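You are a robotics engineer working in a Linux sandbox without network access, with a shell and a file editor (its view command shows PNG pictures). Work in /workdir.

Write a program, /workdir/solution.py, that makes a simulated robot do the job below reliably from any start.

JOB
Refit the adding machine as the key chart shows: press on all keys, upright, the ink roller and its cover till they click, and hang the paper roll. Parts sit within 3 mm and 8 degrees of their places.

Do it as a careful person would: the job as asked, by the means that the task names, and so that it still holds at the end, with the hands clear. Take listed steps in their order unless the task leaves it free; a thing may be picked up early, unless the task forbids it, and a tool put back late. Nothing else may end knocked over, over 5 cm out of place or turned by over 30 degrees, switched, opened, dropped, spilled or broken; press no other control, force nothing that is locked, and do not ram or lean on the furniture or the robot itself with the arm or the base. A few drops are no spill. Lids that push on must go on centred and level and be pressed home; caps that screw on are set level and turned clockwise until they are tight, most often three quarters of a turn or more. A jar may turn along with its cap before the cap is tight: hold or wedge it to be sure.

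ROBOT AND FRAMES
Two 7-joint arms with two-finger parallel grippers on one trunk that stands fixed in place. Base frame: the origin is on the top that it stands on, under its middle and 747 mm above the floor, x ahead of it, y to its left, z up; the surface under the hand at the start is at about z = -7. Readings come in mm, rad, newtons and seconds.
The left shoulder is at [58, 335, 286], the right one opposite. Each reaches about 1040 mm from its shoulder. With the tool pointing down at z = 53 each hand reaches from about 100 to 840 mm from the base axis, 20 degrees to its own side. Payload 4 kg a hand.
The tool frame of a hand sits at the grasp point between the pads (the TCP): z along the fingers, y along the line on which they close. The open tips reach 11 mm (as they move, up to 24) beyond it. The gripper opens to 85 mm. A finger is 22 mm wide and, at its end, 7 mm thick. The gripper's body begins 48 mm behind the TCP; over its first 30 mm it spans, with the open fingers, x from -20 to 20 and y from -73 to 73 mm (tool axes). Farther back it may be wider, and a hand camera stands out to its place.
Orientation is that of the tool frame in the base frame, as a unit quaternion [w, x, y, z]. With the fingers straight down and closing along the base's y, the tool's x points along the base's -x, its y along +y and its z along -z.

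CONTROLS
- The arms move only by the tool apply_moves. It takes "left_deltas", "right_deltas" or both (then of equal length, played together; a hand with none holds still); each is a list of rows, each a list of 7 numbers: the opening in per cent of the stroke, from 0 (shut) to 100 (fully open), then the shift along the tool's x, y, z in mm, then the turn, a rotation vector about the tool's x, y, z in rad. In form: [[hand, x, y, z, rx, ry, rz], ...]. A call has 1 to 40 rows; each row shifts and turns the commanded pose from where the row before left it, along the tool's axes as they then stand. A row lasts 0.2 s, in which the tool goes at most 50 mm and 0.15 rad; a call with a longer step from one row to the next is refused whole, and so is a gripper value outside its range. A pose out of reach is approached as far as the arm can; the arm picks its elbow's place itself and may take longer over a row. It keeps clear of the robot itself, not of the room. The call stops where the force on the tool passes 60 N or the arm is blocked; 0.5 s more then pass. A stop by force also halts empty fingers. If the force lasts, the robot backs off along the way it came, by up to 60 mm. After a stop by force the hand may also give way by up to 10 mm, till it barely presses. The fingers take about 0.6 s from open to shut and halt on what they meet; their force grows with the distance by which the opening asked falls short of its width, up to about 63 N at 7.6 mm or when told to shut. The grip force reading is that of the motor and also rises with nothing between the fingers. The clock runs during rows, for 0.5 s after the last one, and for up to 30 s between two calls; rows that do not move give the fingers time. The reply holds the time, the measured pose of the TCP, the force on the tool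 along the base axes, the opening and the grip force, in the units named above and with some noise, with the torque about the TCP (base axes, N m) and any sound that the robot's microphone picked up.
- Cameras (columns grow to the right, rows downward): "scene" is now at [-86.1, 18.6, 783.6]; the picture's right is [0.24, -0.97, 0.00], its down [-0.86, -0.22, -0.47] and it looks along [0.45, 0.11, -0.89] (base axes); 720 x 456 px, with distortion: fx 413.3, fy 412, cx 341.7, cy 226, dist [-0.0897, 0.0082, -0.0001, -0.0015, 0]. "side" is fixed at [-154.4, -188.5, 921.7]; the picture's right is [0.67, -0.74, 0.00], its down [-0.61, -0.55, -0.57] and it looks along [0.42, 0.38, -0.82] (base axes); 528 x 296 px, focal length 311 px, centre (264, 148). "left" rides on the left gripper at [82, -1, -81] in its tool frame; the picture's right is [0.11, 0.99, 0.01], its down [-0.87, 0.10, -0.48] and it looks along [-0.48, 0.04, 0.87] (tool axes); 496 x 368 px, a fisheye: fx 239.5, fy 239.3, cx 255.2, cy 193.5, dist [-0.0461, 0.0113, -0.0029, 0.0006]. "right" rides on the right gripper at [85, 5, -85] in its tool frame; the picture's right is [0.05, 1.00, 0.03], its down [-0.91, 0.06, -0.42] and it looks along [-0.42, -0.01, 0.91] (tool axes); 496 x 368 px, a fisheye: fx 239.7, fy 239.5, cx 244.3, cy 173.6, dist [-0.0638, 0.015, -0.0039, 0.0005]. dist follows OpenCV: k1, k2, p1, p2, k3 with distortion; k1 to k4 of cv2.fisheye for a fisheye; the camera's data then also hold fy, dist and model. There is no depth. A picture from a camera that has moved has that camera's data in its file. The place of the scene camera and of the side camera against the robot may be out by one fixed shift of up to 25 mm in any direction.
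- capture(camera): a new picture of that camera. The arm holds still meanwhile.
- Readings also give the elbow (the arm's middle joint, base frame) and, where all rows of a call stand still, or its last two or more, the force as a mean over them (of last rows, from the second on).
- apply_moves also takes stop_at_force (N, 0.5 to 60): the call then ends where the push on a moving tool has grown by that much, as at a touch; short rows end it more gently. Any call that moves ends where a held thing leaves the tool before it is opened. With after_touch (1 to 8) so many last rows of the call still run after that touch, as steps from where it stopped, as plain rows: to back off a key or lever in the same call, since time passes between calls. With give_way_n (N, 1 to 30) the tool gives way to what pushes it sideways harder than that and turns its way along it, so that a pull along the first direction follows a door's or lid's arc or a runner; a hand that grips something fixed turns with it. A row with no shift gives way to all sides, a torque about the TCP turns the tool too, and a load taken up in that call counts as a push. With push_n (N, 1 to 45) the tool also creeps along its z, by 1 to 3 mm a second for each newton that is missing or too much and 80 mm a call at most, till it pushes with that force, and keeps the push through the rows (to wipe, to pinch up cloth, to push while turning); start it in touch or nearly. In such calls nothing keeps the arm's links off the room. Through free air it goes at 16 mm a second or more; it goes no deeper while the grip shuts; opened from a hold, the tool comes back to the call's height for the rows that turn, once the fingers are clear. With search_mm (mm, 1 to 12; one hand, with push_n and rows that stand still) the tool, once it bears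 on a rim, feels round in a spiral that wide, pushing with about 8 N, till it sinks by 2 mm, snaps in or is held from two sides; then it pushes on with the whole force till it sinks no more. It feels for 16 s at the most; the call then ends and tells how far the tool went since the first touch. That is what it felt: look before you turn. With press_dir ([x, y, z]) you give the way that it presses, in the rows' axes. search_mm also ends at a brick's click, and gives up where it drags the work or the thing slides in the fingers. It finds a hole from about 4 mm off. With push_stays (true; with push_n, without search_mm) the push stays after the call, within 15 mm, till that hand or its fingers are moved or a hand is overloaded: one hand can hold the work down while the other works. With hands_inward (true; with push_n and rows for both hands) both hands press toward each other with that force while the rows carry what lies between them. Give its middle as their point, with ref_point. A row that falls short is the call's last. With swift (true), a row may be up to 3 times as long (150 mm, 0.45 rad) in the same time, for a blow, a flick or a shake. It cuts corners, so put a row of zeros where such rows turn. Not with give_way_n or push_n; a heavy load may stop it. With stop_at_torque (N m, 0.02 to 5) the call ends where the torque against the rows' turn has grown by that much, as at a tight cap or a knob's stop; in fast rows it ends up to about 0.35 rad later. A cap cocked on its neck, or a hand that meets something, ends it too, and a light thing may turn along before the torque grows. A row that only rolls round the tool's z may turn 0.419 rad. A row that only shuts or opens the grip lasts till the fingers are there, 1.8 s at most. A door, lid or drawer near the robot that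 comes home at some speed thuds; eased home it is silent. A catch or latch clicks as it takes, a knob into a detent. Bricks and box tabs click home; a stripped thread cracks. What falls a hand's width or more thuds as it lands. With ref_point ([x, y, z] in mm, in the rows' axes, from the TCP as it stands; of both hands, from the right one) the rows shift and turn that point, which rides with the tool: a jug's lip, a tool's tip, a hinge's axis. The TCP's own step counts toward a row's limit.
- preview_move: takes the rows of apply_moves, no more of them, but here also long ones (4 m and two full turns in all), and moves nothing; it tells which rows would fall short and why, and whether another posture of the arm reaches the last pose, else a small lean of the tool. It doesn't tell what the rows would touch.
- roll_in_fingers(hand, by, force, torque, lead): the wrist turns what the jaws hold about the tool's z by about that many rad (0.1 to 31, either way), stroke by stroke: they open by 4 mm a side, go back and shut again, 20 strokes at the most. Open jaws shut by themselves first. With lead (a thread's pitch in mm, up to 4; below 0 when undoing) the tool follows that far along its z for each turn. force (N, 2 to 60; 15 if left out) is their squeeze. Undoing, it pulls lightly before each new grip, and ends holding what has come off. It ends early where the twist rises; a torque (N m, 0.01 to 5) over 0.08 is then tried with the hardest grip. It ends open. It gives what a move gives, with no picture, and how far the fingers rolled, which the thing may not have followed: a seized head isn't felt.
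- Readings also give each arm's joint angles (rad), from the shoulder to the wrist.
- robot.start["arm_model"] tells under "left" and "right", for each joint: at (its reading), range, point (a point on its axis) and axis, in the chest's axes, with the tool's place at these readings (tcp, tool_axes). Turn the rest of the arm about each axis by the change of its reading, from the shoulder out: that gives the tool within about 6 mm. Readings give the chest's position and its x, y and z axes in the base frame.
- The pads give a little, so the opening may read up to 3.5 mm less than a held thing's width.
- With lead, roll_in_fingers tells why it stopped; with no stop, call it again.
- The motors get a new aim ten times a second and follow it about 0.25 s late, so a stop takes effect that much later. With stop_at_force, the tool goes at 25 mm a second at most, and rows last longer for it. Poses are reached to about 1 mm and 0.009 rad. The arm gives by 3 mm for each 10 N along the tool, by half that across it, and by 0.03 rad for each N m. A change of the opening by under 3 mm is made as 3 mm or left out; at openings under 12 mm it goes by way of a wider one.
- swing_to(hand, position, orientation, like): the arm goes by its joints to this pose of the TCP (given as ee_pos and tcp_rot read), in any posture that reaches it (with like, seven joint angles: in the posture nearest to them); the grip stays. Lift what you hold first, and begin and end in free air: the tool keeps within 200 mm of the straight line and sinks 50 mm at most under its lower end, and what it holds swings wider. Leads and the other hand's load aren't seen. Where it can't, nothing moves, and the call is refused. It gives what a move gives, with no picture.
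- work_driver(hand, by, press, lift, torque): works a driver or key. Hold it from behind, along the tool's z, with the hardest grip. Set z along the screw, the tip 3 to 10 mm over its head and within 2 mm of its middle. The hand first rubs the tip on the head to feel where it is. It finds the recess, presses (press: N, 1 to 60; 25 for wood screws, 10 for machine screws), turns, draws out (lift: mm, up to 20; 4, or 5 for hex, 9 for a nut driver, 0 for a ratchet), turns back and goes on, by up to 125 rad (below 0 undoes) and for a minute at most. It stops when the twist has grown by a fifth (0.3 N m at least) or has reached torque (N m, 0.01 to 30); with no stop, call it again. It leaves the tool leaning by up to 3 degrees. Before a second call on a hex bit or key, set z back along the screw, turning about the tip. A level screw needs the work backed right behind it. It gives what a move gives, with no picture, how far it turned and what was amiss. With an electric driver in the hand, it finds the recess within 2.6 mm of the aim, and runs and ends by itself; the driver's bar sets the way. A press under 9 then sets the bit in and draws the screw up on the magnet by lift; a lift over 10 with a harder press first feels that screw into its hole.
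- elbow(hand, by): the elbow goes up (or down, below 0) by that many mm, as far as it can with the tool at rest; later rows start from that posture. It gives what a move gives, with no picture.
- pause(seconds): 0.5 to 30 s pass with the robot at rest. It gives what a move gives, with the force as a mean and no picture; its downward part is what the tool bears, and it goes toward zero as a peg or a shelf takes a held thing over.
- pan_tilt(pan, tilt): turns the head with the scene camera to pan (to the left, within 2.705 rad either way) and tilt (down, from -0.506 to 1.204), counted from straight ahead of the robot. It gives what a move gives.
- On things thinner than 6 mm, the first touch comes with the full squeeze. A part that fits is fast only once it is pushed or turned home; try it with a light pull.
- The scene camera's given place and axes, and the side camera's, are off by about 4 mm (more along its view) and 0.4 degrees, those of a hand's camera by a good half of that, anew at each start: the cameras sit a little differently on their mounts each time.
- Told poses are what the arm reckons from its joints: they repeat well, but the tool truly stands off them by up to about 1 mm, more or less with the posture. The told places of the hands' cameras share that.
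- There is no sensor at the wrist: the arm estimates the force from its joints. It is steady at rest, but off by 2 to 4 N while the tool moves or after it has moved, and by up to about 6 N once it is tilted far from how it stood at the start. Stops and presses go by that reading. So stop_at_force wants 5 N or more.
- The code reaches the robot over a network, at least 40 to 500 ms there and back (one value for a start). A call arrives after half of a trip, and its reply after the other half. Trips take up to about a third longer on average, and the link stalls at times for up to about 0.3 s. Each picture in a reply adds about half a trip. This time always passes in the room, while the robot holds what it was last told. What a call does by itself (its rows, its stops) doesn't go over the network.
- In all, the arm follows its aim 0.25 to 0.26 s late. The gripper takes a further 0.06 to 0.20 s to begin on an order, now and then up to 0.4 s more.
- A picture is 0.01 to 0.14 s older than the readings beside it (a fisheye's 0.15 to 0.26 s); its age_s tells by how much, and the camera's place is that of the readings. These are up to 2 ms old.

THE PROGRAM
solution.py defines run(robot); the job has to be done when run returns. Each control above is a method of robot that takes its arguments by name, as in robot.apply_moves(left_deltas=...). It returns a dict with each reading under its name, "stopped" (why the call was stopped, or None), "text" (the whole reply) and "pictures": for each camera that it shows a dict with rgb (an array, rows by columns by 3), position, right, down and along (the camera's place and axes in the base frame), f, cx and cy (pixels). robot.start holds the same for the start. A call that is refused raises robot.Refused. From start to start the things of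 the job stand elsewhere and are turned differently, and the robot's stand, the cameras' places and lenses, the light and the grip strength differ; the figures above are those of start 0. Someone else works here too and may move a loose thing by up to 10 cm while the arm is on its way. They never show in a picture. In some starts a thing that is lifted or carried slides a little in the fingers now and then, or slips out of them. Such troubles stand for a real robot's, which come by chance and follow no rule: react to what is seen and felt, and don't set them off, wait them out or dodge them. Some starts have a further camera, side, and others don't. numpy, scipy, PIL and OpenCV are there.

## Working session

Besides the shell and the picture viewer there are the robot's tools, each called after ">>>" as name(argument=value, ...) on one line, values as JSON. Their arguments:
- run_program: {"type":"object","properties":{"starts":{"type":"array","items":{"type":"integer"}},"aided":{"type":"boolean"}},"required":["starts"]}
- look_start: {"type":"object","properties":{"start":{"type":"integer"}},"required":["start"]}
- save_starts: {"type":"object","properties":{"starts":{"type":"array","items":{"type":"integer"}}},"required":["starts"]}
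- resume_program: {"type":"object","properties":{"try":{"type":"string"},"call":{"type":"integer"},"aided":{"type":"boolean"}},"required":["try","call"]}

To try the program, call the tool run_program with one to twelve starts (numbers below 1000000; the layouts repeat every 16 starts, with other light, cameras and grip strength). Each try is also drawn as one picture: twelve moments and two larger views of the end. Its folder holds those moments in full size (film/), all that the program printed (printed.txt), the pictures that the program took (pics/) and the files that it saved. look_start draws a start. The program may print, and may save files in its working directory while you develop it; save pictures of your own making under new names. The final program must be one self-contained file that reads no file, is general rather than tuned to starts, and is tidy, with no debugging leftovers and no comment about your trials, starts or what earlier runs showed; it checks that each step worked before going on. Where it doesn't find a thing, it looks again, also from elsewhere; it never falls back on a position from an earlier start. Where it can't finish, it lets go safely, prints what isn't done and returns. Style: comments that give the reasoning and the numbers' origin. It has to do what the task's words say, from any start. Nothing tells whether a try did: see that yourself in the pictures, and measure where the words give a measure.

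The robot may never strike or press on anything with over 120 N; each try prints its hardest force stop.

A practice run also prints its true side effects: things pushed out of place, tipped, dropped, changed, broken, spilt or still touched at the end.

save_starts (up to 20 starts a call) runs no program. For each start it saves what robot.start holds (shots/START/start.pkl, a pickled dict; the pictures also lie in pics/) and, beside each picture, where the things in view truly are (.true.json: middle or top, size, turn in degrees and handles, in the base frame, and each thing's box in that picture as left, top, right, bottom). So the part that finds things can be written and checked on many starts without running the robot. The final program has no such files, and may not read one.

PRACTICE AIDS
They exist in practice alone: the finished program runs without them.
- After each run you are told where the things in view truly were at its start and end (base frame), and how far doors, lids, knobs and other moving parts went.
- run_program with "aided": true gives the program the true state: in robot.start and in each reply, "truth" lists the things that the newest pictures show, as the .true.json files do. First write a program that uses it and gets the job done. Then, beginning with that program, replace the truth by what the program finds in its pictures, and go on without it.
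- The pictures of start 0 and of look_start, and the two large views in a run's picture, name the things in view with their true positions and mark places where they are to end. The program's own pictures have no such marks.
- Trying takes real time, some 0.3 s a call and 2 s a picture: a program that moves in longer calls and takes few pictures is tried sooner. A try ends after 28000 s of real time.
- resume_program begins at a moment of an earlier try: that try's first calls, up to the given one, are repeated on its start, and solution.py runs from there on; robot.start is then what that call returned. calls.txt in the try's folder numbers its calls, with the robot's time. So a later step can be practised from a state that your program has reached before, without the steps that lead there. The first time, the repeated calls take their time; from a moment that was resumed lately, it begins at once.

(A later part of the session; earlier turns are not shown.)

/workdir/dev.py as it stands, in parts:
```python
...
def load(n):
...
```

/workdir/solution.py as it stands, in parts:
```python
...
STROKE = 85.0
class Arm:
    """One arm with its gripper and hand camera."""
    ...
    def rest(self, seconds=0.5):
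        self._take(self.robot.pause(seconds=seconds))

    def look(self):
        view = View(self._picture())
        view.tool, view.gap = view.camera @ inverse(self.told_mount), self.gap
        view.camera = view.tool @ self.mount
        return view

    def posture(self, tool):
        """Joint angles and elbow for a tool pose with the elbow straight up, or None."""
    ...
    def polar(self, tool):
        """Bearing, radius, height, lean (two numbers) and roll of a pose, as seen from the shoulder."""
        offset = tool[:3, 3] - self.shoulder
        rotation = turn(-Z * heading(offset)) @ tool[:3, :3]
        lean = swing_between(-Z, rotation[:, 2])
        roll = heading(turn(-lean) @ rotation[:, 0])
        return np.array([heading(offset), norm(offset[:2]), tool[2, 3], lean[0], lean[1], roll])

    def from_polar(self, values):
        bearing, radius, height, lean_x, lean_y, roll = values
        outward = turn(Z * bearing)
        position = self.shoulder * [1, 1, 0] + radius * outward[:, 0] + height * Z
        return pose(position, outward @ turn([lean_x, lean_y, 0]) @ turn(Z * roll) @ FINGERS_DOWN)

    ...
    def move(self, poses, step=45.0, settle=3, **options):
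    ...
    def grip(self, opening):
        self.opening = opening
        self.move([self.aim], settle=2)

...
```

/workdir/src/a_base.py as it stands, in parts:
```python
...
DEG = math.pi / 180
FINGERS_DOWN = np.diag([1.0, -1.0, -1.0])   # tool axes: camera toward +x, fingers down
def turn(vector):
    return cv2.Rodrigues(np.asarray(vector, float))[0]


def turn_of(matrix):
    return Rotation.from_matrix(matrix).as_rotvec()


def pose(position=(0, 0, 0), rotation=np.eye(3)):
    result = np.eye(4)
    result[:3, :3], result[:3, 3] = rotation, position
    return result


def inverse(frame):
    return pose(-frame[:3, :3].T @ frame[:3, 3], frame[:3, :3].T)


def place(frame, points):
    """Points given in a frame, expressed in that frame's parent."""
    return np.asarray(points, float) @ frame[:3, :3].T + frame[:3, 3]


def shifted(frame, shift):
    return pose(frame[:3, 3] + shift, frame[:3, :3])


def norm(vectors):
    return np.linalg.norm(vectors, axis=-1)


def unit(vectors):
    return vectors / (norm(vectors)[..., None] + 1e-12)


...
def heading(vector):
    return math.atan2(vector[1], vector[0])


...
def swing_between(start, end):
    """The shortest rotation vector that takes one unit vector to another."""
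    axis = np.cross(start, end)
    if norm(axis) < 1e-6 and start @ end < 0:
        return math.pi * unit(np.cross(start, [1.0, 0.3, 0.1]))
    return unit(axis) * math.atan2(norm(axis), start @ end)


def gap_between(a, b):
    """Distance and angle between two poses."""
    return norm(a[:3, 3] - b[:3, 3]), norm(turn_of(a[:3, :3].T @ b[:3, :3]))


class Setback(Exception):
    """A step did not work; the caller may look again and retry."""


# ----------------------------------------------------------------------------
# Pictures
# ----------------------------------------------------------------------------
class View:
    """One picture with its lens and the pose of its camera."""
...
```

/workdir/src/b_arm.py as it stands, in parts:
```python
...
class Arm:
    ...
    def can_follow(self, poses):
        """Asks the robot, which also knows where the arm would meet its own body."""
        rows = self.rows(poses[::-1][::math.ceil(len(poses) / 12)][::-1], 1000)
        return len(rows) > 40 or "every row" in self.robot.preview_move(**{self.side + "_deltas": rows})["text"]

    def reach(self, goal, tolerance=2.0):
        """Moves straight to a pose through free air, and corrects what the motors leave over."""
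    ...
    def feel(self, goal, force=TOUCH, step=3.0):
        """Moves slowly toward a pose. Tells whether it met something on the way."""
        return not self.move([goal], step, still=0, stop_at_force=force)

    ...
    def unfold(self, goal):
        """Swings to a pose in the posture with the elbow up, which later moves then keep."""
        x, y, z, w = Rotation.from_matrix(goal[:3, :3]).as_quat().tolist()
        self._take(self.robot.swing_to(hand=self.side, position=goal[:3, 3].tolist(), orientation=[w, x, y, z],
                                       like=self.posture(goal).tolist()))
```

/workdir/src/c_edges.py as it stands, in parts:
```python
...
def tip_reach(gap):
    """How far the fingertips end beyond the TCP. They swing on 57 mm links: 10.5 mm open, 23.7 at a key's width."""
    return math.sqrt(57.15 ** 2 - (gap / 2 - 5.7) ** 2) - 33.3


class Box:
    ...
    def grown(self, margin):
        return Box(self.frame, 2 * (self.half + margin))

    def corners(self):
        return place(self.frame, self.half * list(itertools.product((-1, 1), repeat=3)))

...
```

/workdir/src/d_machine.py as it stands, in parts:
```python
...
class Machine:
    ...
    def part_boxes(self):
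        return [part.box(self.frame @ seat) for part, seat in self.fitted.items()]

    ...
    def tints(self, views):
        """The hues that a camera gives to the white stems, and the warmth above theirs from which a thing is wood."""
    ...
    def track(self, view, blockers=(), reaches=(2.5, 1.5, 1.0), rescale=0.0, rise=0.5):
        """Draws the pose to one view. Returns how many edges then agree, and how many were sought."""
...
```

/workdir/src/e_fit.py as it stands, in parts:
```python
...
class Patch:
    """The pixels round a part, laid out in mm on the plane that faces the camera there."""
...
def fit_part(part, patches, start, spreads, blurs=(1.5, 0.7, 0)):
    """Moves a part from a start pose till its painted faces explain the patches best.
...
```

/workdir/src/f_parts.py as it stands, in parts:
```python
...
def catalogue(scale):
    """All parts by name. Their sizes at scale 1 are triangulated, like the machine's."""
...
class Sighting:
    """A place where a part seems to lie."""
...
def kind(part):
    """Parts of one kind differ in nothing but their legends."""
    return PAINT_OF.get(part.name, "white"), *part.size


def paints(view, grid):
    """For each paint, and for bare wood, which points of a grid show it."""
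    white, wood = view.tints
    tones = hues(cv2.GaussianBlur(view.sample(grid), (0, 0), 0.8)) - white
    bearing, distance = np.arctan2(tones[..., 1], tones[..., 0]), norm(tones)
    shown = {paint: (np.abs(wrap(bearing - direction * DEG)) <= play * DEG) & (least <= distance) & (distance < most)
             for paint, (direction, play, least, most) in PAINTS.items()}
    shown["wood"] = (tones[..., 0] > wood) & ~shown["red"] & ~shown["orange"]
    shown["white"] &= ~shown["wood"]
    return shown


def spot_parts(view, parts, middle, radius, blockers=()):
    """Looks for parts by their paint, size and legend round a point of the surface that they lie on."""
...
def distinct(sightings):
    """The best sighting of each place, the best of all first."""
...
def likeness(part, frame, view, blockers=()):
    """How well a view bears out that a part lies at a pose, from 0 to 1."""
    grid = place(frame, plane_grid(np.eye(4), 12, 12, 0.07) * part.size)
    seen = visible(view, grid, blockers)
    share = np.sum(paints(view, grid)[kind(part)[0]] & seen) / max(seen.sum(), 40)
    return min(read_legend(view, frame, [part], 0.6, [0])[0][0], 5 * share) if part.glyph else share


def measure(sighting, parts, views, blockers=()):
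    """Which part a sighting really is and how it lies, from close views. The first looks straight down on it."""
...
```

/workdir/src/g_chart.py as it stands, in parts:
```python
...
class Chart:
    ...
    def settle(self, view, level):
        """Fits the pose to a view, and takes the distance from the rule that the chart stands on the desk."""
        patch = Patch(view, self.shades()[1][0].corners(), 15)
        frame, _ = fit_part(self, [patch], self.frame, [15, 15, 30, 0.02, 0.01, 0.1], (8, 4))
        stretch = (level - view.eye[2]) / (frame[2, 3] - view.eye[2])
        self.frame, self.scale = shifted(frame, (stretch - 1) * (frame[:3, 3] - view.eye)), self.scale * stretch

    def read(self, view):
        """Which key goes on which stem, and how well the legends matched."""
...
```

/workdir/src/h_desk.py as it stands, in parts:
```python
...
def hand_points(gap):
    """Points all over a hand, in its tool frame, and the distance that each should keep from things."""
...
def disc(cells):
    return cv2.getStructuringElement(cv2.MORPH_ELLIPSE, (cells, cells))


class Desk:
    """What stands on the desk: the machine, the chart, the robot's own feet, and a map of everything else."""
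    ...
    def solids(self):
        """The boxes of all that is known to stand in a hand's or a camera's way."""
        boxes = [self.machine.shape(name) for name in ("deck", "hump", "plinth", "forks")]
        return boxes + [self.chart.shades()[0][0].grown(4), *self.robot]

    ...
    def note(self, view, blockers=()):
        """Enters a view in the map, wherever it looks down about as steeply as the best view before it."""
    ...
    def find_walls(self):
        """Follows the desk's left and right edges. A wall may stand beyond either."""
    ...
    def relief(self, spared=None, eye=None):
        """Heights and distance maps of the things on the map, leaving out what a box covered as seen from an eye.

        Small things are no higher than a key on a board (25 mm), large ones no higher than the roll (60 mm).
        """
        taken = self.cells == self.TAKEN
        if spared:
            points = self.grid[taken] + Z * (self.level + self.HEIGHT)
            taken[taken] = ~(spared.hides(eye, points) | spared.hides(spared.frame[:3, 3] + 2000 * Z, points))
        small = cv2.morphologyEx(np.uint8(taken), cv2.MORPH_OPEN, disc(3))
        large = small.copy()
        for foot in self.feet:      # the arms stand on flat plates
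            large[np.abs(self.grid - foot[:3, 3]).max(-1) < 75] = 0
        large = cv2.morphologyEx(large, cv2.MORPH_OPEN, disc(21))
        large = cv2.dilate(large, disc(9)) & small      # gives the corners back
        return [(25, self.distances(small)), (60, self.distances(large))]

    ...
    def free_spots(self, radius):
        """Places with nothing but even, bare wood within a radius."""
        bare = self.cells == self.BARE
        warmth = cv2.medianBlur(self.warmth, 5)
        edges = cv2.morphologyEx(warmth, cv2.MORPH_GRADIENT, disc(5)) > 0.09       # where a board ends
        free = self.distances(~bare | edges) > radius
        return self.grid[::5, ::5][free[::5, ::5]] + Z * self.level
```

View /workdir/v/m.png

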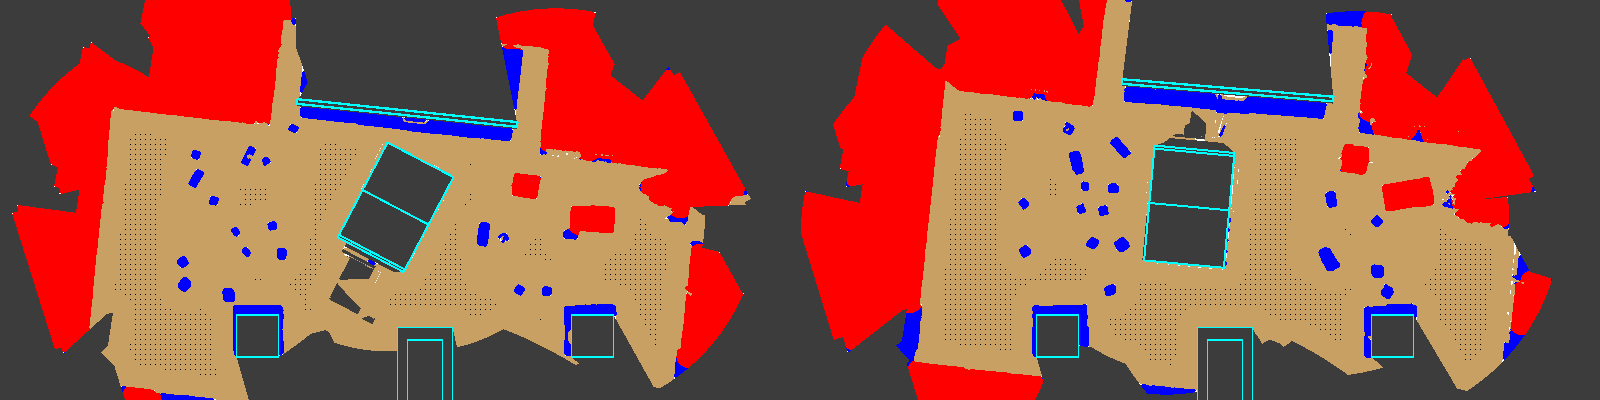

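```bash
cd /workdir && python - <<'E'
s=open('/workdir/src/f_parts.py').read()
s=s.replace('''(tones[..., 0] > wood) & ~shown["red"] & ~shown["orange"]''','''(tones[..., 0] > wood) & (tones[..., 1] < 0.6 * tones[..., 0] + 0.07) & ~shown["orange"]''')
open('/workdir/src/f_parts.py','w').write(s)
s=open('/workdir/src/h_desk.py').read()
s=s.replace("        taken = self.cells == self.TAKEN\n","        taken = cv2.morphologyEx(np.uint8(self.cells == self.TAKEN), cv2.MORPH_CLOSE, disc(3)) > 0\n")
open('/workdir/src/h_desk.py','w').write(s)
E
cat > src/i_job.py <<'E'


# ----------------------------------------------------------------------------
# The job
# ----------------------------------------------------------------------------
Handling = collections.namedtuple("Handling", "depth squeeze entry")
Grasp = collections.namedtuple("Grasp", "cost tool width opening direct")
# depth: how far the fingertips go below the part's frame. squeeze: how much narrower than the part the jaws
# are told to be. entry: how far above its seat the part first meets its stem, peg or fork.
# The gaps between keys are narrower than a finger. So a key is held only by its top 4.5 mm, which lets it
# onto its stem by 2.5 mm before the fingertips land on its neighbours.
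KEY_HANDLING = Handling(4.5, 6.0, 7.0)
HANDLING = {"ink roller": Handling(9.0, 4.0, 9.0), "cover": Handling(14.0, 3.5, 25.0),
            "paper roll": Handling(6.0, 3.0, 17.0)}
CRUISE = 140.0      # the TCP's height over the desk at which a held part clears the forks by 15 mm
ROLLS = np.arange(-2.8, 2.81, 0.4)


def handling(part):
    return HANDLING.get(part.name, KEY_HANDLING)


def holds(part, lean=0.0):
    """The four ways to take a part from above: the tool's pose in the part's frame, and the width held."""
    depth = handling(part).depth if not lean or part.size[2] > 20 else 5.5
    for quarter in range(4):
        width = part.size[1 - quarter % 2]
        if width < 53 and not (isinstance(part, Roll) and quarter % 2):
            axes = turn(Z * quarter * math.pi / 2) @ FINGERS_DOWN @ turn(Y * lean)
            yield pose(-Z * depth, axes) @ pose(-Z * tip_reach(width)), width


class Job:
    def __init__(self, robot):
        self.robot = robot
        self.left, self.right = self.arms = [Arm(robot, side) for side in ("left", "right")]
        self.arm = None         # the one at work; the other is parked
        self.desk = self.machine = None
        self.layout, self.parts, self.sightings, self.failures = {}, {}, [], []
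        self.load = None        # the part in the hand and the width by which it is held

    # --- Moving about ---

    def park(self, arm):
        side = np.sign(arm.shoulder[1])
        if abs(arm.joints[2]) > 0.4:
            now = arm.polar(arm.tool, arm.joints)
            arm.unfold(arm.from_polar([now[0], 330, 380, 0, 0, np.clip(now[5], -2.6, 2.6)]))
        arm.move(arm.route(arm.from_polar([0.5 * side, 270, 330, 0, 0, -0.8 * side]), 330))

    def use(self, arm):
        if arm is not self.arm:
            if self.arm:
                self.park(self.arm)
            self.arm = arm

    def travel(self, goal, height=CRUISE, tolerance=4.0):
        """Takes the hand to a pose by way of a height over the desk, or higher if something is in the way."""
        arm, desk = self.arm, self.desk
        if arm.posture(goal) is None:
            raise Setback(f"a pose is out of the {arm.side} arm's reach")
        gap = max(arm.gap, arm.opening)
        least = min(6, desk.room(arm.tool, gap) - 1, desk.room(goal, gap) - 1)
        for level in (height, height + 60, height + 140, height + 220):
            route = arm.route(goal, desk.level + level)
            if min(desk.room(tool, gap) for tool in route) >= least:
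                break
        if not arm.move(route):
            raise Setback(arm.reply["stopped"])
        arm.reach(goal, tolerance)

    def is_cramped(self, tool):
        """Whether the hand comes so near the arm's own foot that the robot may refuse the pose."""
        return min(norm((point - self.arm.shoulder)[:2]) for point in place(tool, [[0, 0, 0], [85, 0, -85]])) < 200

    def allowed(self, poses):
        return not self.is_cramped(poses[-1]) or self.arm.can_follow(
            self.arm.route(poses[0], self.desk.level + CRUISE) + poses[1:])

    def look_at(self, spot, distance, ahead=0.0, roll=None):
        """A view of a spot from a distance above it. With ahead, the spot lies that far toward the fingers."""
        arm, desk = self.arm, self.desk
        roll = arm.sense * arm.joints[6] if roll is None else roll
        outward, options = turn(Z * heading(spot - arm.shoulder)), []
        for angle, lean, extra in itertools.product([roll, *ROLLS], np.arange(0, 0.75, 0.15), (0, 25, 50, 90)):
            axes = outward @ turn(Y * lean) @ turn(Z * angle) @ FINGERS_DOWN
            tool = pose(spot - axes @ (arm.mount[:3, 3] * [1, 0, 1] + [-ahead, 0, distance + extra]), axes)
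            options.append((0.3 * abs(angle - roll) + 4 * lean + extra / 50, tool))
        for _, tool in sorted(options, key=lambda option: option[0]):
            # The fingertips stay above everything that lies about, wherever that may have been moved.
            high = place(tool, hand_points(round(arm.opening))[0])[:, 2].min() > desk.level + 62
            if high and arm.posture(tool) is not None and desk.room(tool, arm.opening) > 8 and self.allowed([tool]):
                self.travel(tool, 0 if gap_between(arm.tool, tool)[0] < 120 else CRUISE)
                return arm.look()
        raise Setback(f"the {arm.side} hand finds no place to look from")

    # --- Finding things ---

    def overview(self):
        """Finds the machine and reads the chart with the head's camera."""
        for pan, tilt in ((0.15, 1.05), (0.35, 0.95), (-0.1, 0.95), (0.15, 0.8)):
            self.robot.pan_tilt(pan=pan, tilt=tilt)
            self.robot.pause(seconds=0.5)
            view = View(self.robot.capture(camera="scene")["pictures"]["scene"])
            score, machine = spot(Machine, view, X * 330, 300, np.arange(0, 360, 5) * DEG, [1.0], 4.0)
            _, chart = spot(Chart, view, np.array([540, 150, 0]), 200, np.arange(-115, -64, 5) * DEG, (0.92, 1, 1.08), 4.0)
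            chart.settle(view, 0.0)
            self.layout, legible = chart.read(view)
            log("overview", score, legible, machine.frame[:3, 3])  #DEV
            if score > 0.33 and legible > 0.75:
                self.machine, self.desk = machine, Desk(machine, chart, self.arms)
                return
        raise Setback("the machine and its chart were not found")

    def calibrate(self):
        """Measures the machine and the working hand's camera."""
        arm, machine = self.arm, self.machine
        side, before = np.sign(arm.shoulder[1]), machine.frame[:3, 3]
        finger_views = []
        for roll in (-0.6 * side, 0.3 * side):      # there the fingers show against wood
            self.travel(arm.from_polar([-0.15 * side, 330, 170, 0, 0, roll]))
            finger_views.append(arm.look())
        # Two heights at one roll give the scale; the other rolls tell how the camera is turned.
        middle = place(machine.frame, [0, -20, STEM_TOP])
        views = [self.look_at(middle, distance, 55, roll * side)
                 for distance, roll in ((200, 0.8), (200, -0.8), (160, -2.4), (330, -2.4))]
        arm.mount = calibrate(machine, views, finger_views)
        arm.tints = machine.tints(views)
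        log("calibrated", arm.side, machine.frame[:3, 3], heading(machine.frame[:3, 0]) / DEG, machine.scale * 267, arm.mount[:3, 3] - arm.told_mount[:3, 3], *arm.tints, len(calibrate.debug[0]), [(e.agreeing(e.view.tool), e.sought) for e in calibrate.debug[1]])  #DEV
        # The head's camera is off by one shift, for the chart as for the machine.
        self.desk.chart.frame = shifted(self.desk.chart.frame, machine.frame[:3, 3] - before)
        self.parts = self.parts or catalogue(machine.scale)
        for view in (*finger_views, *views[:3]):
            view.tints = arm.tints
            self.desk.note(view)

    def loose_parts(self):
        """The parts of every kind of which one is still to be fitted."""
        kinds = {kind(part) for part in self.parts.values() if part not in self.machine.fitted}
        return [part for part in self.parts.values() if kind(part) in kinds]

    def scan(self, view, middle, radius):
        """Enters a view in the map, and returns the parts that it shows on the desk round a point."""
        self.desk.note(view)
        blockers = [*self.desk.solids(), *self.machine.part_boxes()]
        return spot_parts(view, self.loose_parts(), np.array([*middle[:2], self.desk.level + 4]), radius, blockers)

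    def search(self, spot, roll=None):
        view = self.look_at(np.array([*spot[:2], self.desk.level]), 260, 65, roll)
        self.sightings = distinct(self.sightings + self.scan(view, spot, 190))

    def survey(self, turned=0.0):
        """Looks over the working arm's half of the desk, in two rings round its foot."""
        arm = self.arm
        side = np.sign(arm.shoulder[1])
        arm.opening = STROKE
        for bearing, radius in ((-1.0, 300), (-0.45, 370), (0.05, 380), (0.4, 390), (0.7, 220), (1.2, 110), (-0.4, 140)):
            spot = arm.shoulder + radius * turn(Z * side * bearing)[:, 0]
            try:
                self.search(spot, -side * (2.4 - turned))
            except Setback as setback:
                print(f"One look was left out: {setback}.")
            self.desk.find_walls()
        log("survey", [(s.part.name, round(float(s.score), 2), *s.spot[:2].round().tolist()) for s in self.sightings], [w.distance(np.array([300, 0, 100])) for w in self.desk.walls])  #DEV

    def follow_machine(self, view, blockers=()):
        """Corrects the machine's pose by a view. Tells whether it was seen where it was expected."""
        before = self.machine.frame
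        agreeing, sought = self.machine.track(view, blockers)
        log("  track", agreeing, sought, self.machine.frame[:3, 3] - before[:3, 3], gap_between(before, self.machine.frame)[1] / DEG)  #DEV
        if agreeing < max(25, 0.6 * sought):
            self.machine.frame = before
            return False
        return True

    # --- Planning ---

    def seats(self, part):
        """The poses in the machine's frame at which a part sits right."""
        scale = self.machine.scale
        if part.glyph:
            column, row = self.layout[part.name]
            middle, ways = [(column - 2) * PITCH, -row * PITCH, STEM_TOP + 8], {"0": 2, "point": 4}.get(part.name, 1)
        else:
            middle, ways = {"ink roller": [0, 96, 68.4], "cover": [0, 96, 74], "paper roll": [0, 159.5, 68.2]}[part.name], 2
        spins = np.arange(-0.6, 0.61, 0.15) if isinstance(part, Roll) else [0]
        return [pose(scale * np.array(middle), turn(Z * 2 * math.pi * way / ways) @ turn(X * spin))
                for way in range(ways) for spin in spins]

    def best_seat(self, arm, part, hold, width):
        """The cost and the seat at which an arm best puts a part that it holds in this way, or None."""
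        others = [other.box(self.machine.frame @ seat) for other, seat in self.machine.fitted.items()
                  if other.name == "cover"]
        options = []
        for seat in self.seats(part):
            tool = self.machine.frame @ seat @ hold
            # The machine may yet shift a little, so the pose has to be in reach with some to spare.
            outward = 4 * unit((tool[:3, 3] - arm.shoulder) * [1, 1, 0])
            if all(arm.posture(shifted(tool, shift)) is not None for shift in (outward, -outward, 70 * Z)):
                room = self.desk.room(shifted(tool, 2 * Z), width + 5, boxes=others)
                if room > -4:
                    options.append((0.3 * max(0, 4 - room) + norm(tool[:2, 2]), seat))
        return min(options, key=lambda option: option[0], default=None)

    def can_fit(self, arm, part):
        return any(self.best_seat(arm, part, hold, width) for hold, width in holds(part))

    def arm_for(self, sighting):
        """Each arm keeps 250 mm clear of the other's side, where that one is parked."""
        def cost(arm):
            radius = norm((sighting.spot - arm.shoulder)[:2])
            strays = abs(sighting.spot[1] - arm.shoulder[1]) > 560 or radius > 640
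            return strays, not self.can_fit(arm, sighting.part), radius < 250, radius
        return min(self.arms, key=cost)

    def plan(self, sighting, eye):
        """The ways to pick a part up, the best first."""
        arm, part = self.arm, sighting.part
        relief = self.desk.relief(part.box(sighting.frame).grown(2.5), eye)
        grasps = []
        for lean, play in itertools.product((0, -0.25, 0.25, -0.45, 0.45, -0.6, 0.6, -0.72, 0.72), (9, 5)):
            for hold, width in holds(part, lean):
                tool = sighting.frame @ hold
                joints = arm.posture(tool)
                if joints is None or arm.posture(tool @ pose(-40 * Z)) is None:
                    continue
                room = min(self.desk.room(tool @ pose(-back * Z), width + play, relief) for back in (0, 20))
                seat = None if lean and part.glyph else self.best_seat(arm, part, hold, width)
                cost = (max(0, 4 - room) ** 2 / 3 + (9 - play) / 4 + width / 30 + 4 * abs(lean) + 2 * abs(tool[2, 1])
                        + 0.2 * abs(joints[6] - arm.joints[6]) + (seat[0] if seat else 5))
                cost += 4 * sum(gap_between(tool, tried)[0] < 15 and gap_between(tool, tried)[1] < 0.2
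                                for tried in self.failed_grasps)
                grasps.append(Grasp(cost, tool, width, width + play, bool(seat)))
        return sorted(grasps, key=lambda grasp: grasp.cost)

    failed_grasps = []

    # --- Picking up ---

    def inspect(self, sighting):
        """Measures what lies at a sighting from two close views. Returns the result and the views."""
        arm, desk = self.arm, self.desk
        size = sighting.part.size
        arm.opening = STROKE
        top = self.look_at(sighting.spot, desk.level + 160 - sighting.spot[2], 8 + 0.3 * size.max())
        self.sightings.remove(sighting)
        near = [seen for seen in self.scan(top, sighting.spot, 25) if kind(seen.part) == kind(sighting.part)]
        if not near:
            raise Missing(f"the {sighting.part.name} is not where it was seen")
        seen = min(near, key=lambda other: norm(other.spot - sighting.spot))
        for shift, rise in itertools.product(([70, 0, 0], [30, 70, 0], [30, -70, 0], [40, 0, 0]), (0, 25, 50)):
            tool = shifted(arm.tool @ pose(shift), rise * Z)
            tool[2, 3] = max(tool[2, 3], arm.tool[2, 3])
            if arm.posture(tool) is not None and desk.room(tool, STROKE) > 6 and self.allowed([tool]):
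                break
        else:
            raise Setback(f"the {seen.part.name} cannot be seen from a second side")
        self.travel(tool, 0)
        views = [top, arm.look()]
        desk.note(views[1])
        seen = measure(seen, self.parts.values(), views, desk.solids())
        log("seen", seen.part.name, seen.score, seen.spot - Z * desk.level, heading(seen.frame[:3, 0]) / DEG, "tilt", math.acos(min(1, seen.frame[2, 2])) / DEG, measure.debug[:2])  #DEV
        if seen.score < 0.8:
            raise Missing(f"the {seen.part.name} did not show in both views")
        return seen, views

    def pick(self, seen, views):
        """Picks a part up. Returns the grasp, and the tool's pose in the part's frame."""
        arm, part = self.arm, seen.part
        grasp = next((grasp for grasp in self.plan(seen, views[0].eye)[:12]
                      if self.allowed([grasp.tool @ pose(-40 * Z), grasp.tool])), None)
        if grasp is None or grasp.cost > 12 + 12 * self.failed_at(seen.spot):
            raise Setback(f"there is no room yet to grip the {part.name}")
        log("grasp", grasp.cost, grasp.width, grasp.opening, grasp.direct, arm.polar(grasp.tool, arm.posture(grasp.tool)))  #DEV
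        self.failed_grasps.append(grasp.tool)
        arm.opening = grasp.opening
        clear = handling(part).depth + (part.size[2] / 2 if isinstance(part, Roll) else 0) + 6
        self.travel(grasp.tool @ pose(-(clear + 40) * Z), arm.tool[2, 3] - self.desk.level + 13)
        if arm.feel(grasp.tool @ pose(-clear * Z), step=5):
            raise Setback(f"the hand met something above the {part.name}")
        arm.rest()
        if likeness(part, seen.frame, arm.look()) < 0.75:
            raise Missing(f"the {part.name} has been moved")
        if arm.feel(grasp.tool):
            raise Setback(f"the hand met something beside the {part.name}")
        arm.rest()
        arm.reach(grasp.tool, 0.5)
        hold = inverse(seen.frame) @ arm.tool
        log("  at grasp", (inverse(grasp.tool) @ arm.tool)[:3, 3])  #DEV
        arm.grip(grasp.width - handling(part).squeeze)
        log("  gap", arm.gap, grasp.width, arm.reply[arm.side + "_gripper_force"], arm.force)  #DEV
        if not max(arm.opening + 0.5, grasp.width - 3.5) < arm.gap < grasp.width + 2:
            raise Missing(f"the fingers did not close on the {part.name}")
        self.load = (part, grasp.width)
        # The pads centre the part between them and square it up.
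        lies = inverse(hold)
        ideal = inverse(grasp.tool) @ seen.frame
        hold = inverse(pose(lies[:3, 3] * [1, 0, 1], ideal[:3, :3]))
        if not arm.move([shifted(arm.tool, 30 * unit(Z + seen.frame[:3, 2]))], step=10, still=0):
            raise Setback(arm.reply["stopped"])
        return grasp, hold

    def check_hold(self, view, hold):
        """Measures how the part now sits between the pads, since it may have slid."""
        part, width = self.load
        if self.arm.gap < max(self.arm.opening + 0.5, width - 3.5):
            raise Setback(f"the {part.name} slipped out")
        frame = view.tool @ inverse(hold)
        across = np.abs(hold[:3, 1]).round()
        found, _ = fit_part(part, [Patch(view, part.corners(frame), 5)], frame, [*(2 * (1 - across)), *(0.15 * across)])
        log("  hold", (found[:3, 3] - frame[:3, 3]) @ view.tool[:3, :3], turn_of(found[:3, :3] @ frame[:3, :3].T) @ view.tool[:3, 1] / DEG, likeness(part, frame, view), likeness(part, found, view), self.arm.gap)  #DEV
        distance, angle = gap_between(found, frame)
        if distance < 2 and angle < 0.12:
            return hold
        raise Setback(f"the {part.name} slid in the fingers")

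    # --- Putting down ---

    def release(self):
        """Opens the fingers a little and draws them back off the part."""
        (part, width), self.load = self.load, None
        self.arm.grip(width + 5)
        back = handling(part).depth + (part.size[2] / 2 if isinstance(part, Roll) else 0) + 10
        self.arm.move([self.arm.tool @ pose(-back * Z)], step=10)

    def set_down(self, hold):
        """Sets the held part flat on a free spot, from which an arm that can fit it takes it straight from above."""
        arm, desk, (part, width) = self.arm, self.desk, self.load
        taker = arm if self.can_fit(arm, part) else next(other for other in self.arms if other is not arm)
        for _ in range(3):
            spots = desk.free_spots(part.size.max() / 2 + 26)
            for user in (arm, taker):
                radii = norm((spots - user.shoulder)[:, :2])
                spots = spots[(radii > 275) & (radii < 560) & (np.abs(spots[:, 1] - user.shoulder[1]) < 540)]
            spots = spots[np.argsort(norm(spots - arm.tool[:3, 3]) + norm(spots - self.machine.frame[:3, 3]))]
            height = part.size[2] / (2 if isinstance(part, Roll) else 1)
            facing = heading((arm.tool @ inverse(hold))[:3, 0])
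            frames = (pose(spot + Z * height, turn(Z * (facing + angle))) for spot in spots[::3]
                      for angle in sorted(ROLLS, key=abs))
            relief = desk.relief()
            frame = next((frame for frame in frames if arm.posture(frame @ hold) is not None
                          and arm.posture(shifted(frame @ hold, 60 * Z)) is not None
                          and desk.room(frame @ hold, width + 5, relief) > 8 and not self.is_cramped(frame @ hold)), None)
            if frame is None:
                break
            self.travel(shifted(frame @ hold, 60 * Z))
            view = arm.look()
            desk.seen_from[norm((desk.grid - frame[:3, 3])[..., :2]) < 60] = np.inf
            desk.note(view, [part.box(view.tool @ inverse(hold)).grown(6)])
            if norm((desk.free_spots(part.size.max() / 2 + 12) - frame[:3, 3])[:, :2]).min(initial=99) > 8:
                continue
            arm.reach(shifted(frame @ hold, 22 * Z))
            if not arm.feel(shifted(frame @ hold, -8 * Z), 6):
                raise Setback(f"the {part.name} did not come down on the desk")
            arm.rest()
            log("set down", part.name, (arm.tool @ inverse(hold))[:3, 3] - frame[:3, 3], frame[:3, 3], arm.force)  #DEV
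            self.sightings.append(Sighting(1.0, part, arm.tool @ inverse(hold)))
            desk.cells[norm((desk.grid - frame[:3, 3])[..., :2]) < 0.7 * part.size.max()] = desk.TAKEN
            self.release()
            return
        raise Setback(f"there is no free spot for the {part.name}")

    def fit(self, hold):
        """Brings the held part to its seat and presses it home."""
        arm, machine, (part, width) = self.arm, self.machine, self.load
        _, seat = self.best_seat(arm, part, hold, width)
        entry = handling(part).entry

        def above(height):
            return machine.frame @ shifted(seat, Z * height) @ hold

        low = min(part.size[2], 28) + 5
        for height in (max(low + 25, CRUISE - (seat @ hold)[2, 3]), low):
            self.travel(above(height), CRUISE if height > low else 0)
            view = arm.look()
            hold = self.check_hold(view, hold)
            if not self.follow_machine(view, [part.box(view.tool @ inverse(hold)).grown(2)]):
                raise Setback("the machine is not where it was")
        arm.reach(above(entry + 3), 0.4)
        log("  aim", arm.tool[:3, 3] - above(entry + 3)[:3, 3], arm.force)  #DEV
        clicks = arm.clicks
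        touched = arm.feel(above(-10), 6 if isinstance(part, Roll) else 10, step=2)
        arm.rest()
        proud = arm.tool[2, 3] - above(0)[2, 3]
        log("  landed", touched, arm.tool[:3, 3] - above(0)[:3, 3], arm.force, arm.clicks - clicks, arm.gap)  #DEV
        if not touched or (part.glyph and proud > entry - 1.3):
            raise Setback(f"the {part.name} did not go onto its seat")
        self.release()
        if not isinstance(part, Roll):
            self.press(part, seat, proud, clicks)
        machine.fitted[part] = seat

    def press(self, part, seat, proud, clicks):
        """Presses a part with the shut fingertips, harder each time, till it clicks."""
        arm = self.arm
        arm.grip(0)
        axes = turn(swing_between(arm.tool[:3, 2], -Z)) @ arm.tool[:3, :3]
        home = pose((self.machine.frame @ seat)[:3, 3] + Z * tip_reach(0), axes)
        arm.reach(shifted(home, Z * (proud + 4)), 1.0)
        for force in (15, 28, 40, 50):      # the fits take up to 42 N
            arm.feel(shifted(home, -Z * (6 + force / 2.5)), force, step=2)
            log("  press", force, arm.tool[:3, 3] - home[:3, 3], arm.force, arm.clicks - clicks, str(arm.reply["stopped"])[:60])  #DEV
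            if arm.clicks > clicks:
                break
        arm.move([shifted(home, 25 * Z)], step=15, still=0)
        if arm.clicks == clicks:
            raise Setback(f"the {part.name} did not click")

    # --- The whole ---

    def failed_at(self, spot):
        return sum(norm((spot - other)[:2]) < 15 for other in self.failures)

    def fetch(self, sighting):
        self.use(self.arm_for(sighting))
        seen = hold = None
        try:
            seen, views = self.inspect(sighting)
            if seen.part in self.machine.fitted:
                raise Setback(f"a second key reads as the {seen.part.name}")
            grasp, hold = self.pick(seen, views)
            seen = None
            (self.fit if grasp.direct else self.set_down)(hold)
        except Setback as setback:
            print(f"Trying again: {setback}.")
            log("SETBACK", setback, self.arm.tool[:3, 3], self.arm.gap, self.arm.reply["text"][:300])  #DEV
            self.failures.append(sighting.spot)
            arm, where = self.arm, self.arm.tool[:3, 3]
            if self.load and arm.gap < max(arm.opening + 0.5, self.load[1] - 3.5):
                self.load = None
            if not self.load and arm.opening < arm.gap:
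                arm.grip(arm.gap + 6)
            arm.move([shifted(arm.tool, Z * max(0, self.desk.level + CRUISE - where[2]))], step=20)
            if self.load:
                self.set_down(hold)
            elif isinstance(setback, Missing):
                if sighting.score > 0.8:
                    arm.opening = STROKE
                    self.search(sighting.spot)
            elif hold is not None:
                arm.opening = STROKE
                self.search(where)
            else:
                self.sightings = distinct([*self.sightings, seen or sighting])

    def fit_all(self, parts):
        """Fits some parts in any order. Tells whether all of them are on."""
        surveys = 0
        for _ in range(4 * len(parts) + 10):
            wanted = [part for part in parts if part not in self.machine.fitted]
            if not wanted:
                return True
            options = [sighting for sighting in self.sightings if kind(sighting.part) in map(kind, wanted)
                       and self.failed_at(sighting.spot) < (4 if sighting.score > 0.8 else 1)]
            if options:
                self.fetch(min(options, key=lambda s: (s.score < 0.8, self.failed_at(s.spot) // 2, s.part not in wanted,
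                                                       self.arm_for(s) is not self.arm, self.failed_at(s.spot), -s.score)))
            elif surveys < 1:
                surveys += 1
                for arm in sorted(self.arms, key=lambda arm: arm is not self.arm):
                    self.use(arm)
                    self.survey(0.8 * surveys)
            else:
                break
        return False

    def run(self):
        for arm in self.arms:
            self.park(arm)
        self.overview()
        for arm in (self.right, self.left):
            self.use(arm)
            self.calibrate()
            self.survey()
        keys = [part for part in self.parts.values() if part.glyph]
        for parts in (keys, *([self.parts[name]] for name in HANDLING)):
            self.fit_all(parts)
        self.arm.opening = STROKE
        for roll in (2.4, 0.8):
            self.look_at(place(self.machine.frame, [0, 30, STEM_TOP]), 230, 60, roll)
        self.park(self.arm)
        print("Not done:", [name for name, part in self.parts.items() if part not in self.machine.fitted])


def run(robot):
    robot = dev_start(robot)  #DEV
    job = Job(robot)
    try:
        job.run()
    finally:
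        dev_end(job)  #DEV
E
python - <<'E'
s=open('/workdir/src/a_base.py').read()
s='import collections\n'+s
s=s.replace('''may look again and retry."""
''','''may look again and retry."""


class Missing(Setback):
    """A part is not where it was expected."""
''')
open('/workdir/src/a_base.py','w').write(s)
E
cat > devtail.py <<'E'


import pickle, time, traceback
_S = dict(pics=0, calls=0, clock=0, views=[], file=None, t0=0, q3=0, ey=0)
def _f(a):
    if isinstance(a,(float,np.floating)): return '%.2f'%a
    if isinstance(a,np.ndarray): return np.array2string(a,precision=2,suppress_small=True,max_line_width=200)
    return str(a)
def log(*a):
    if _S['file']: print('%d c%d p%d'%(_S['clock'],_S['calls'],_S['pics']),*map(_f,a),file=_S['file'],flush=True)
    else: print(*map(_f,a))
class _R:
    def __init__(s,r): s.r=r; s.start=r.start; s.Refused=r.Refused
    def __getattr__(s,n):
        def call(**k):
            _S['calls']+=1; r=getattr(s.r,n)(**k); _S['clock']=r.get('clock',_S['clock'])
            if n=='capture': _S['pics']+=1
            if n=='preview_move' and 'every row' not in r['text']: log('   preview',r['text'][:200])
            if n=='swing_to': log('   swing',r['left_joint angles'],r['right_joint angles'],r['stopped'])
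            if r.get('heard') and r['heard']!='snap': log('   HEARD',r['heard'])
            if r.get('stopped') and ('stop_at_force' not in k or 'push' not in r['stopped']): log('   STOP',r['stopped'])
            for a in('left','right'):
                if a+'_elbow' in r and _S['pics']>2: _S['q3']=max(_S['q3'],abs(r[a+'_joint angles'][2])); _S['ey']=max(_S['ey'],r[a+'_elbow'][1])
            return r
        return call
def dev_start(robot):
    _S['file']=open('log.txt','w'); _S['t0']=time.time(); look=Arm.look; init=Job.__init__
    def jinit(s,r): _S['job']=s; init(s,r)
    def logged(s):
        v=look(s); d=dict(v.__dict__); d['rgb']=v.rgb.astype(np.uint8); m=_S['job'].machine
        d.update(n=_S['pics'],side=s.side,mframe=m.frame,mscale=m.scale,fitted={p.name:f for p,f in m.fitted.items()}); _S['views'].append(d); return v
    Arm.look=logged; Job.__init__=jinit
    return _R(robot)
def dev_end(job):
    log('END real %.0f cpu %.0f'%(time.time()-_S['t0'],time.process_time()),'q3',_S['q3'],'elbow y',_S['ey'],'missing',[n for n,p in job.parts.items() if p not in job.machine.fitted])
    d=job.desk
    pickle.dump(dict(views=_S['views'],chart=d and (d.chart.frame,d.chart.scale),cells=d and d.cells),open('views.pkl','wb'))
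E
cat > build.sh <<'E'
#!/bin/sh
# ./build.sh dev | final
cd /workdir
if [ "$1" = final ]; then cat src/*.py | grep -v '#DEV' > solution.py; else cat src/*.py devtail.py > solution.py; fi
python -c "import solution" && wc -l solution.py
E
chmod +x build.sh; ./build.sh dev
```

```text
1767 solution.py
```

>>> run_program(starts=[0,2])

```text
start 0: the program crashed; ended at 1893 s after 1228 calls; force stops 0; side effects: calc cover is still touched; picture: runs/008_start0/film.png
truly, at the start (base frame, mm): adding machine middle [323.0, 135.0, 34.0], turned -141.0 degrees; paper roll middle [419.0, -117.0, 24.0], turned 82.0 degrees; seven keycap middle [381.0, 437.0, 9.0], turned 175.0 degrees; eight keycap middle [166.0, 446.0, 0.0], turned -132.0 degrees; nine keycap middle [282.0, 348.0, 9.0], turned -67.0 degrees; divide keycap middle [295.0, 423.0, 9.0], turned -65.0 degrees; clear keycap middle [182.0, 372.0, 0.0], turned -63.0 degrees; four keycap middle [232.0, 440.0, 0.0], turned 97.0 degrees; five keycap middle [162.0, -116.0, 0.0], turned -4.0 degrees; six keycap middle [360.0, 379.0, 9.0], turned 167.0 degrees; times keycap middle [230.0, -216.0, 8.0], turned 133.0 degrees; minus keycap middle [356.0, 479.0, 9.0], turned -160.0 degrees; one keycap middle [228.0, 379.0, 0.0], turned -23.0 degrees; two keycap middle [148.0, -175.0, 0.0], turned 46.0 degrees; three keycap middle [470.0, 349.0, 9.0], turned -22.0 degrees; plus keycap middle [501.0, 497.0, 9.0], turned 141.0 degrees
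truly, at the end (base frame, mm): adding machine middle [323.0, 135.0, 34.0], turned -140.0 degrees; paper roll middle [420.0, -117.0, 24.0], turned 82.0 degrees; seven keycap middle [336.0, 197.0, 32.0], turned -140.0 degrees; eight keycap middle [317.0, 181.0, 32.0], turned -139.0 degrees; nine keycap middle [298.0, 165.0, 32.0], turned -140.0 degrees; divide keycap middle [279.0, 148.0, 32.0], turned -140.0 degrees; clear keycap middle [260.0, 132.0, 32.0], turned -140.0 degrees; four keycap middle [320.0, 216.0, 32.0], turned -140.0 degrees; five keycap middle [301.0, 200.0, 32.0], turned -140.0 degrees; six keycap middle [282.0, 184.0, 32.0], turned -140.0 degrees; times keycap middle [263.0, 167.0, 32.0], turned -140.0 degrees; minus keycap middle [244.0, 151.0, 32.0], turned -138.0 degrees; one keycap middle [304.0, 235.0, 32.0], turned -143.0 degrees; two keycap middle [285.0, 219.0, 32.0], turned -140.0 degrees; three keycap middle [266.0, 203.0, 32.0], turned -140.0 degrees; plus keycap middle [238.0, 196.0, 32.0], turned -139.0 degrees
ain: the 8 slid in the fingers.
Trying again: the 8 slid in the fingers.
Trying again: the 8 slid in the fingers.
Trying again: the 8 slid in the fingers.
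Trying again: the 1 has been moved.
Trying again: the minus slid in the fingers.
Trying again: the minus slid in the fingers.
Trying again: the divide slid in the fingers.
Trying again: the 2 slid in the fingers.
Trying again: the 9 slid in the fingers.
Trying again: the 9 slid in the fingers.
Trying again: the 9 slid in the fingers.
Trying again: the 9 slid in the fingers.
Trying again: the 0 slid in the fingers.
Trying again: the ink roller slid in the fingers.
Trying again: the ink roller slid in the fingers.
Trying again: the ink roller slid in the fingers.
Trying again: the cover slid in the fingers.
Trying again: the cover slid in the fingers.
Trying again: the cover slid in the fingers.
Traceback (most recent call last):
  File "solution.py", line 1662, in fetch
    (self.fit if grasp.direct else self.set_down)(hold)
    ~~~~~~~~~~~~~~~~~~~~~~~~~~~~~~~~~~~~~~~~~~~~~^^^^^^
  File "solution.py", line 1615, in fit
    hold = self.check_hold(view, hold)
  File "solution.py", line 1554, in check_hold
    raise Setback(f"the {part.name} slid in the fingers")
<run_path>.Setback: the cover slid in the fingers

During handling of the above exception, another exception occurred:

Traceback (most recent call last):
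  File "solution.py", line 1728, in run
    job.run()
    ~~~~~~~^^
  File "solution.py", line 1716, in run
    self.fit_all(parts)
    ~~~~~~~~~~~~^^^^^^^
  File "solution.py", line 1695, in fit_all
    self.fetch(min(options, key=lambda s: (s.score < 0.8, self.failed_at(s.spot) // 2, s.part not in wanted,
    ~~~~~~~~~~^^^^^^^^^^^^^^^^^^^^^^^^^^^^^^^^^^^^^^^^^^^^^^^^^^^^^^^^^^^^^^^^^^^^^^^^^^^^^^^^^^^^^^^^^^^^^^
  File "solution.py", line 1674, in fetch
    self.set_down(hold)
    ~~~~~~~~~~~~~^^^^^^
  File "solution.py", line 1600, in set_down
    raise Setback(f"there is no free spot for the {part.name}")
<run_path>.Setback: there is no free spot for the cover

start 2: the program crashed; ended at 659 s after 409 calls; force stops 0; side effects: none; picture: runs/008_start2/film.png
truly, at the start (base frame, mm): adding machine middle [365.0, 98.0, 31.0], turned -91.0 degrees; paper roll middle [434.0, -232.0, 22.0], turned 90.0 degrees; seven keycap middle [308.0, -343.0, 7.0], turned 11.0 degrees; eight keycap middle [463.0, 240.0, 8.0], turned 157.0 degrees; nine keycap middle [316.0, 348.0, 8.0], turned -172.0 degrees; divide keycap middle [156.0, 410.0, 0.0], turned 69.0 degrees; clear keycap middle [161.0, 269.0, 0.0], turned 102.0 degrees; four keycap middle [331.0, 307.0, 8.0], turned -146.0 degrees; five keycap middle [205.0, -193.0, 0.0], turned -162.0 degrees; six keycap middle [211.0, 279.0, 0.0], turned 46.0 degrees; times keycap middle [196.0, 338.0, 0.0], turned 33.0 degrees; minus keycap middle [174.0, -243.0, 0.0], turned -98.0 degrees; one keycap middle [152.0, 318.0, 0.0], turned -146.0 degrees; two keycap middle [281.0, 270.0, 8.0], turned -180.0 degrees; three keycap middle [258.0, 467.0, 6.0], turned 48.0 degrees; plus keycap middle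 [327.0, -203.0, 7.0], turned -177.0 degrees
truly, at the end (base frame, mm): adding machine middle [368.0, 96.0, 31.0], turned -90.0 degrees; paper roll middle [434.0, -232.0, 22.0], turned 90.0 degrees; seven keycap middle [308.0, -343.0, 7.0], turned 11.0 degrees; eight keycap middle [337.0, -83.0, 2.0], turned -102.0 degrees; nine keycap middle [263.0, 392.0, 8.0], turned -157.0 degrees; divide keycap middle [156.0, 410.0, 0.0], turned 69.0 degrees; clear keycap middle [332.0, 50.0, 30.0], turned -91.0 degrees; four keycap middle [309.0, 143.0, 30.0], turned -91.0 degrees; five keycap middle [205.0, -193.0, 0.0], turned -162.0 degrees; six keycap middle [211.0, 279.0, 0.0], turned 46.0 degrees; times keycap middle [281.0, -22.0, 0.0], turned -90.0 degrees; minus keycap middle [174.0, -243.0, 0.0], turned -98.0 degrees; one keycap middle [286.0, 143.0, 30.0], turned -91.0 degrees; two keycap middle [331.0, -22.0, 0.0], turned 180.0 degrees; three keycap middle [258.0, 467.0, 6.0], turned 48.0 degrees; plus keycap middle [327.0, -203.0, 7.0], turned -177.0 degrees
Trying again: the divide has been moved.
Trying again: the point has been moved.
Trying again: the times slid in the fingers.
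Trying again: the 8 slid in the fingers.
Trying again: the 8 slid in the fingers.
Traceback (most recent call last):
  File "solution.py", line 1662, in fetch
    (self.fit if grasp.direct else self.set_down)(hold)
    ~~~~~~~~~~~~~~~~~~~~~~~~~~~~~~~~~~~~~~~~~~~~~^^^^^^
  File "solution.py", line 1615, in fit
    hold = self.check_hold(view, hold)
  File "solution.py", line 1554, in check_hold
    raise Setback(f"the {part.name} slid in the fingers")
<run_path>.Setback: the 8 slid in the fingers

During handling of the above exception, another exception occurred:

Traceback (most recent call last):
  File "solution.py", line 1728, in run
    job.run()
    ~~~~~~~^^
  File "solution.py", line 1716, in run
    self.fit_all(parts)
    ~~~~~~~~~~~~^^^^^^^
  File "solution.py", line 1695, in fit_all
    self.fetch(min(options, key=lambda s: (s.score < 0.8, self.failed_at(s.spot) // 2, s.part not in wanted,
    ~~~~~~~~~~^^^^^^^^^^^^^^^^^^^^^^^^^^^^^^^^^^^^^^^^^^^^^^^^^^^^^^^^^^^^^^^^^^^^^^^^^^^^^^^^^^^^^^^^^^^^^^
  File "solution.py", line 1674, in fetch
    self.set_down(hold)
    ~~~~~~~~~~~~~^^^^^^
  File "solution.py", line 1585, in set_down
    self.travel(shifted(frame @ hold, 60 * Z))
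    ~~~~~~~~~~~^^^^^^^^^^^^^^^^^^^^^^^^^^^^^^^
  File "solution.py", line 1308, in travel
    raise Setback(arm.reply["stopped"])
<run_path>.Setback: stopped in row 12 (left hand): the held thing left the tool; the commanded pose is now the measured one
```

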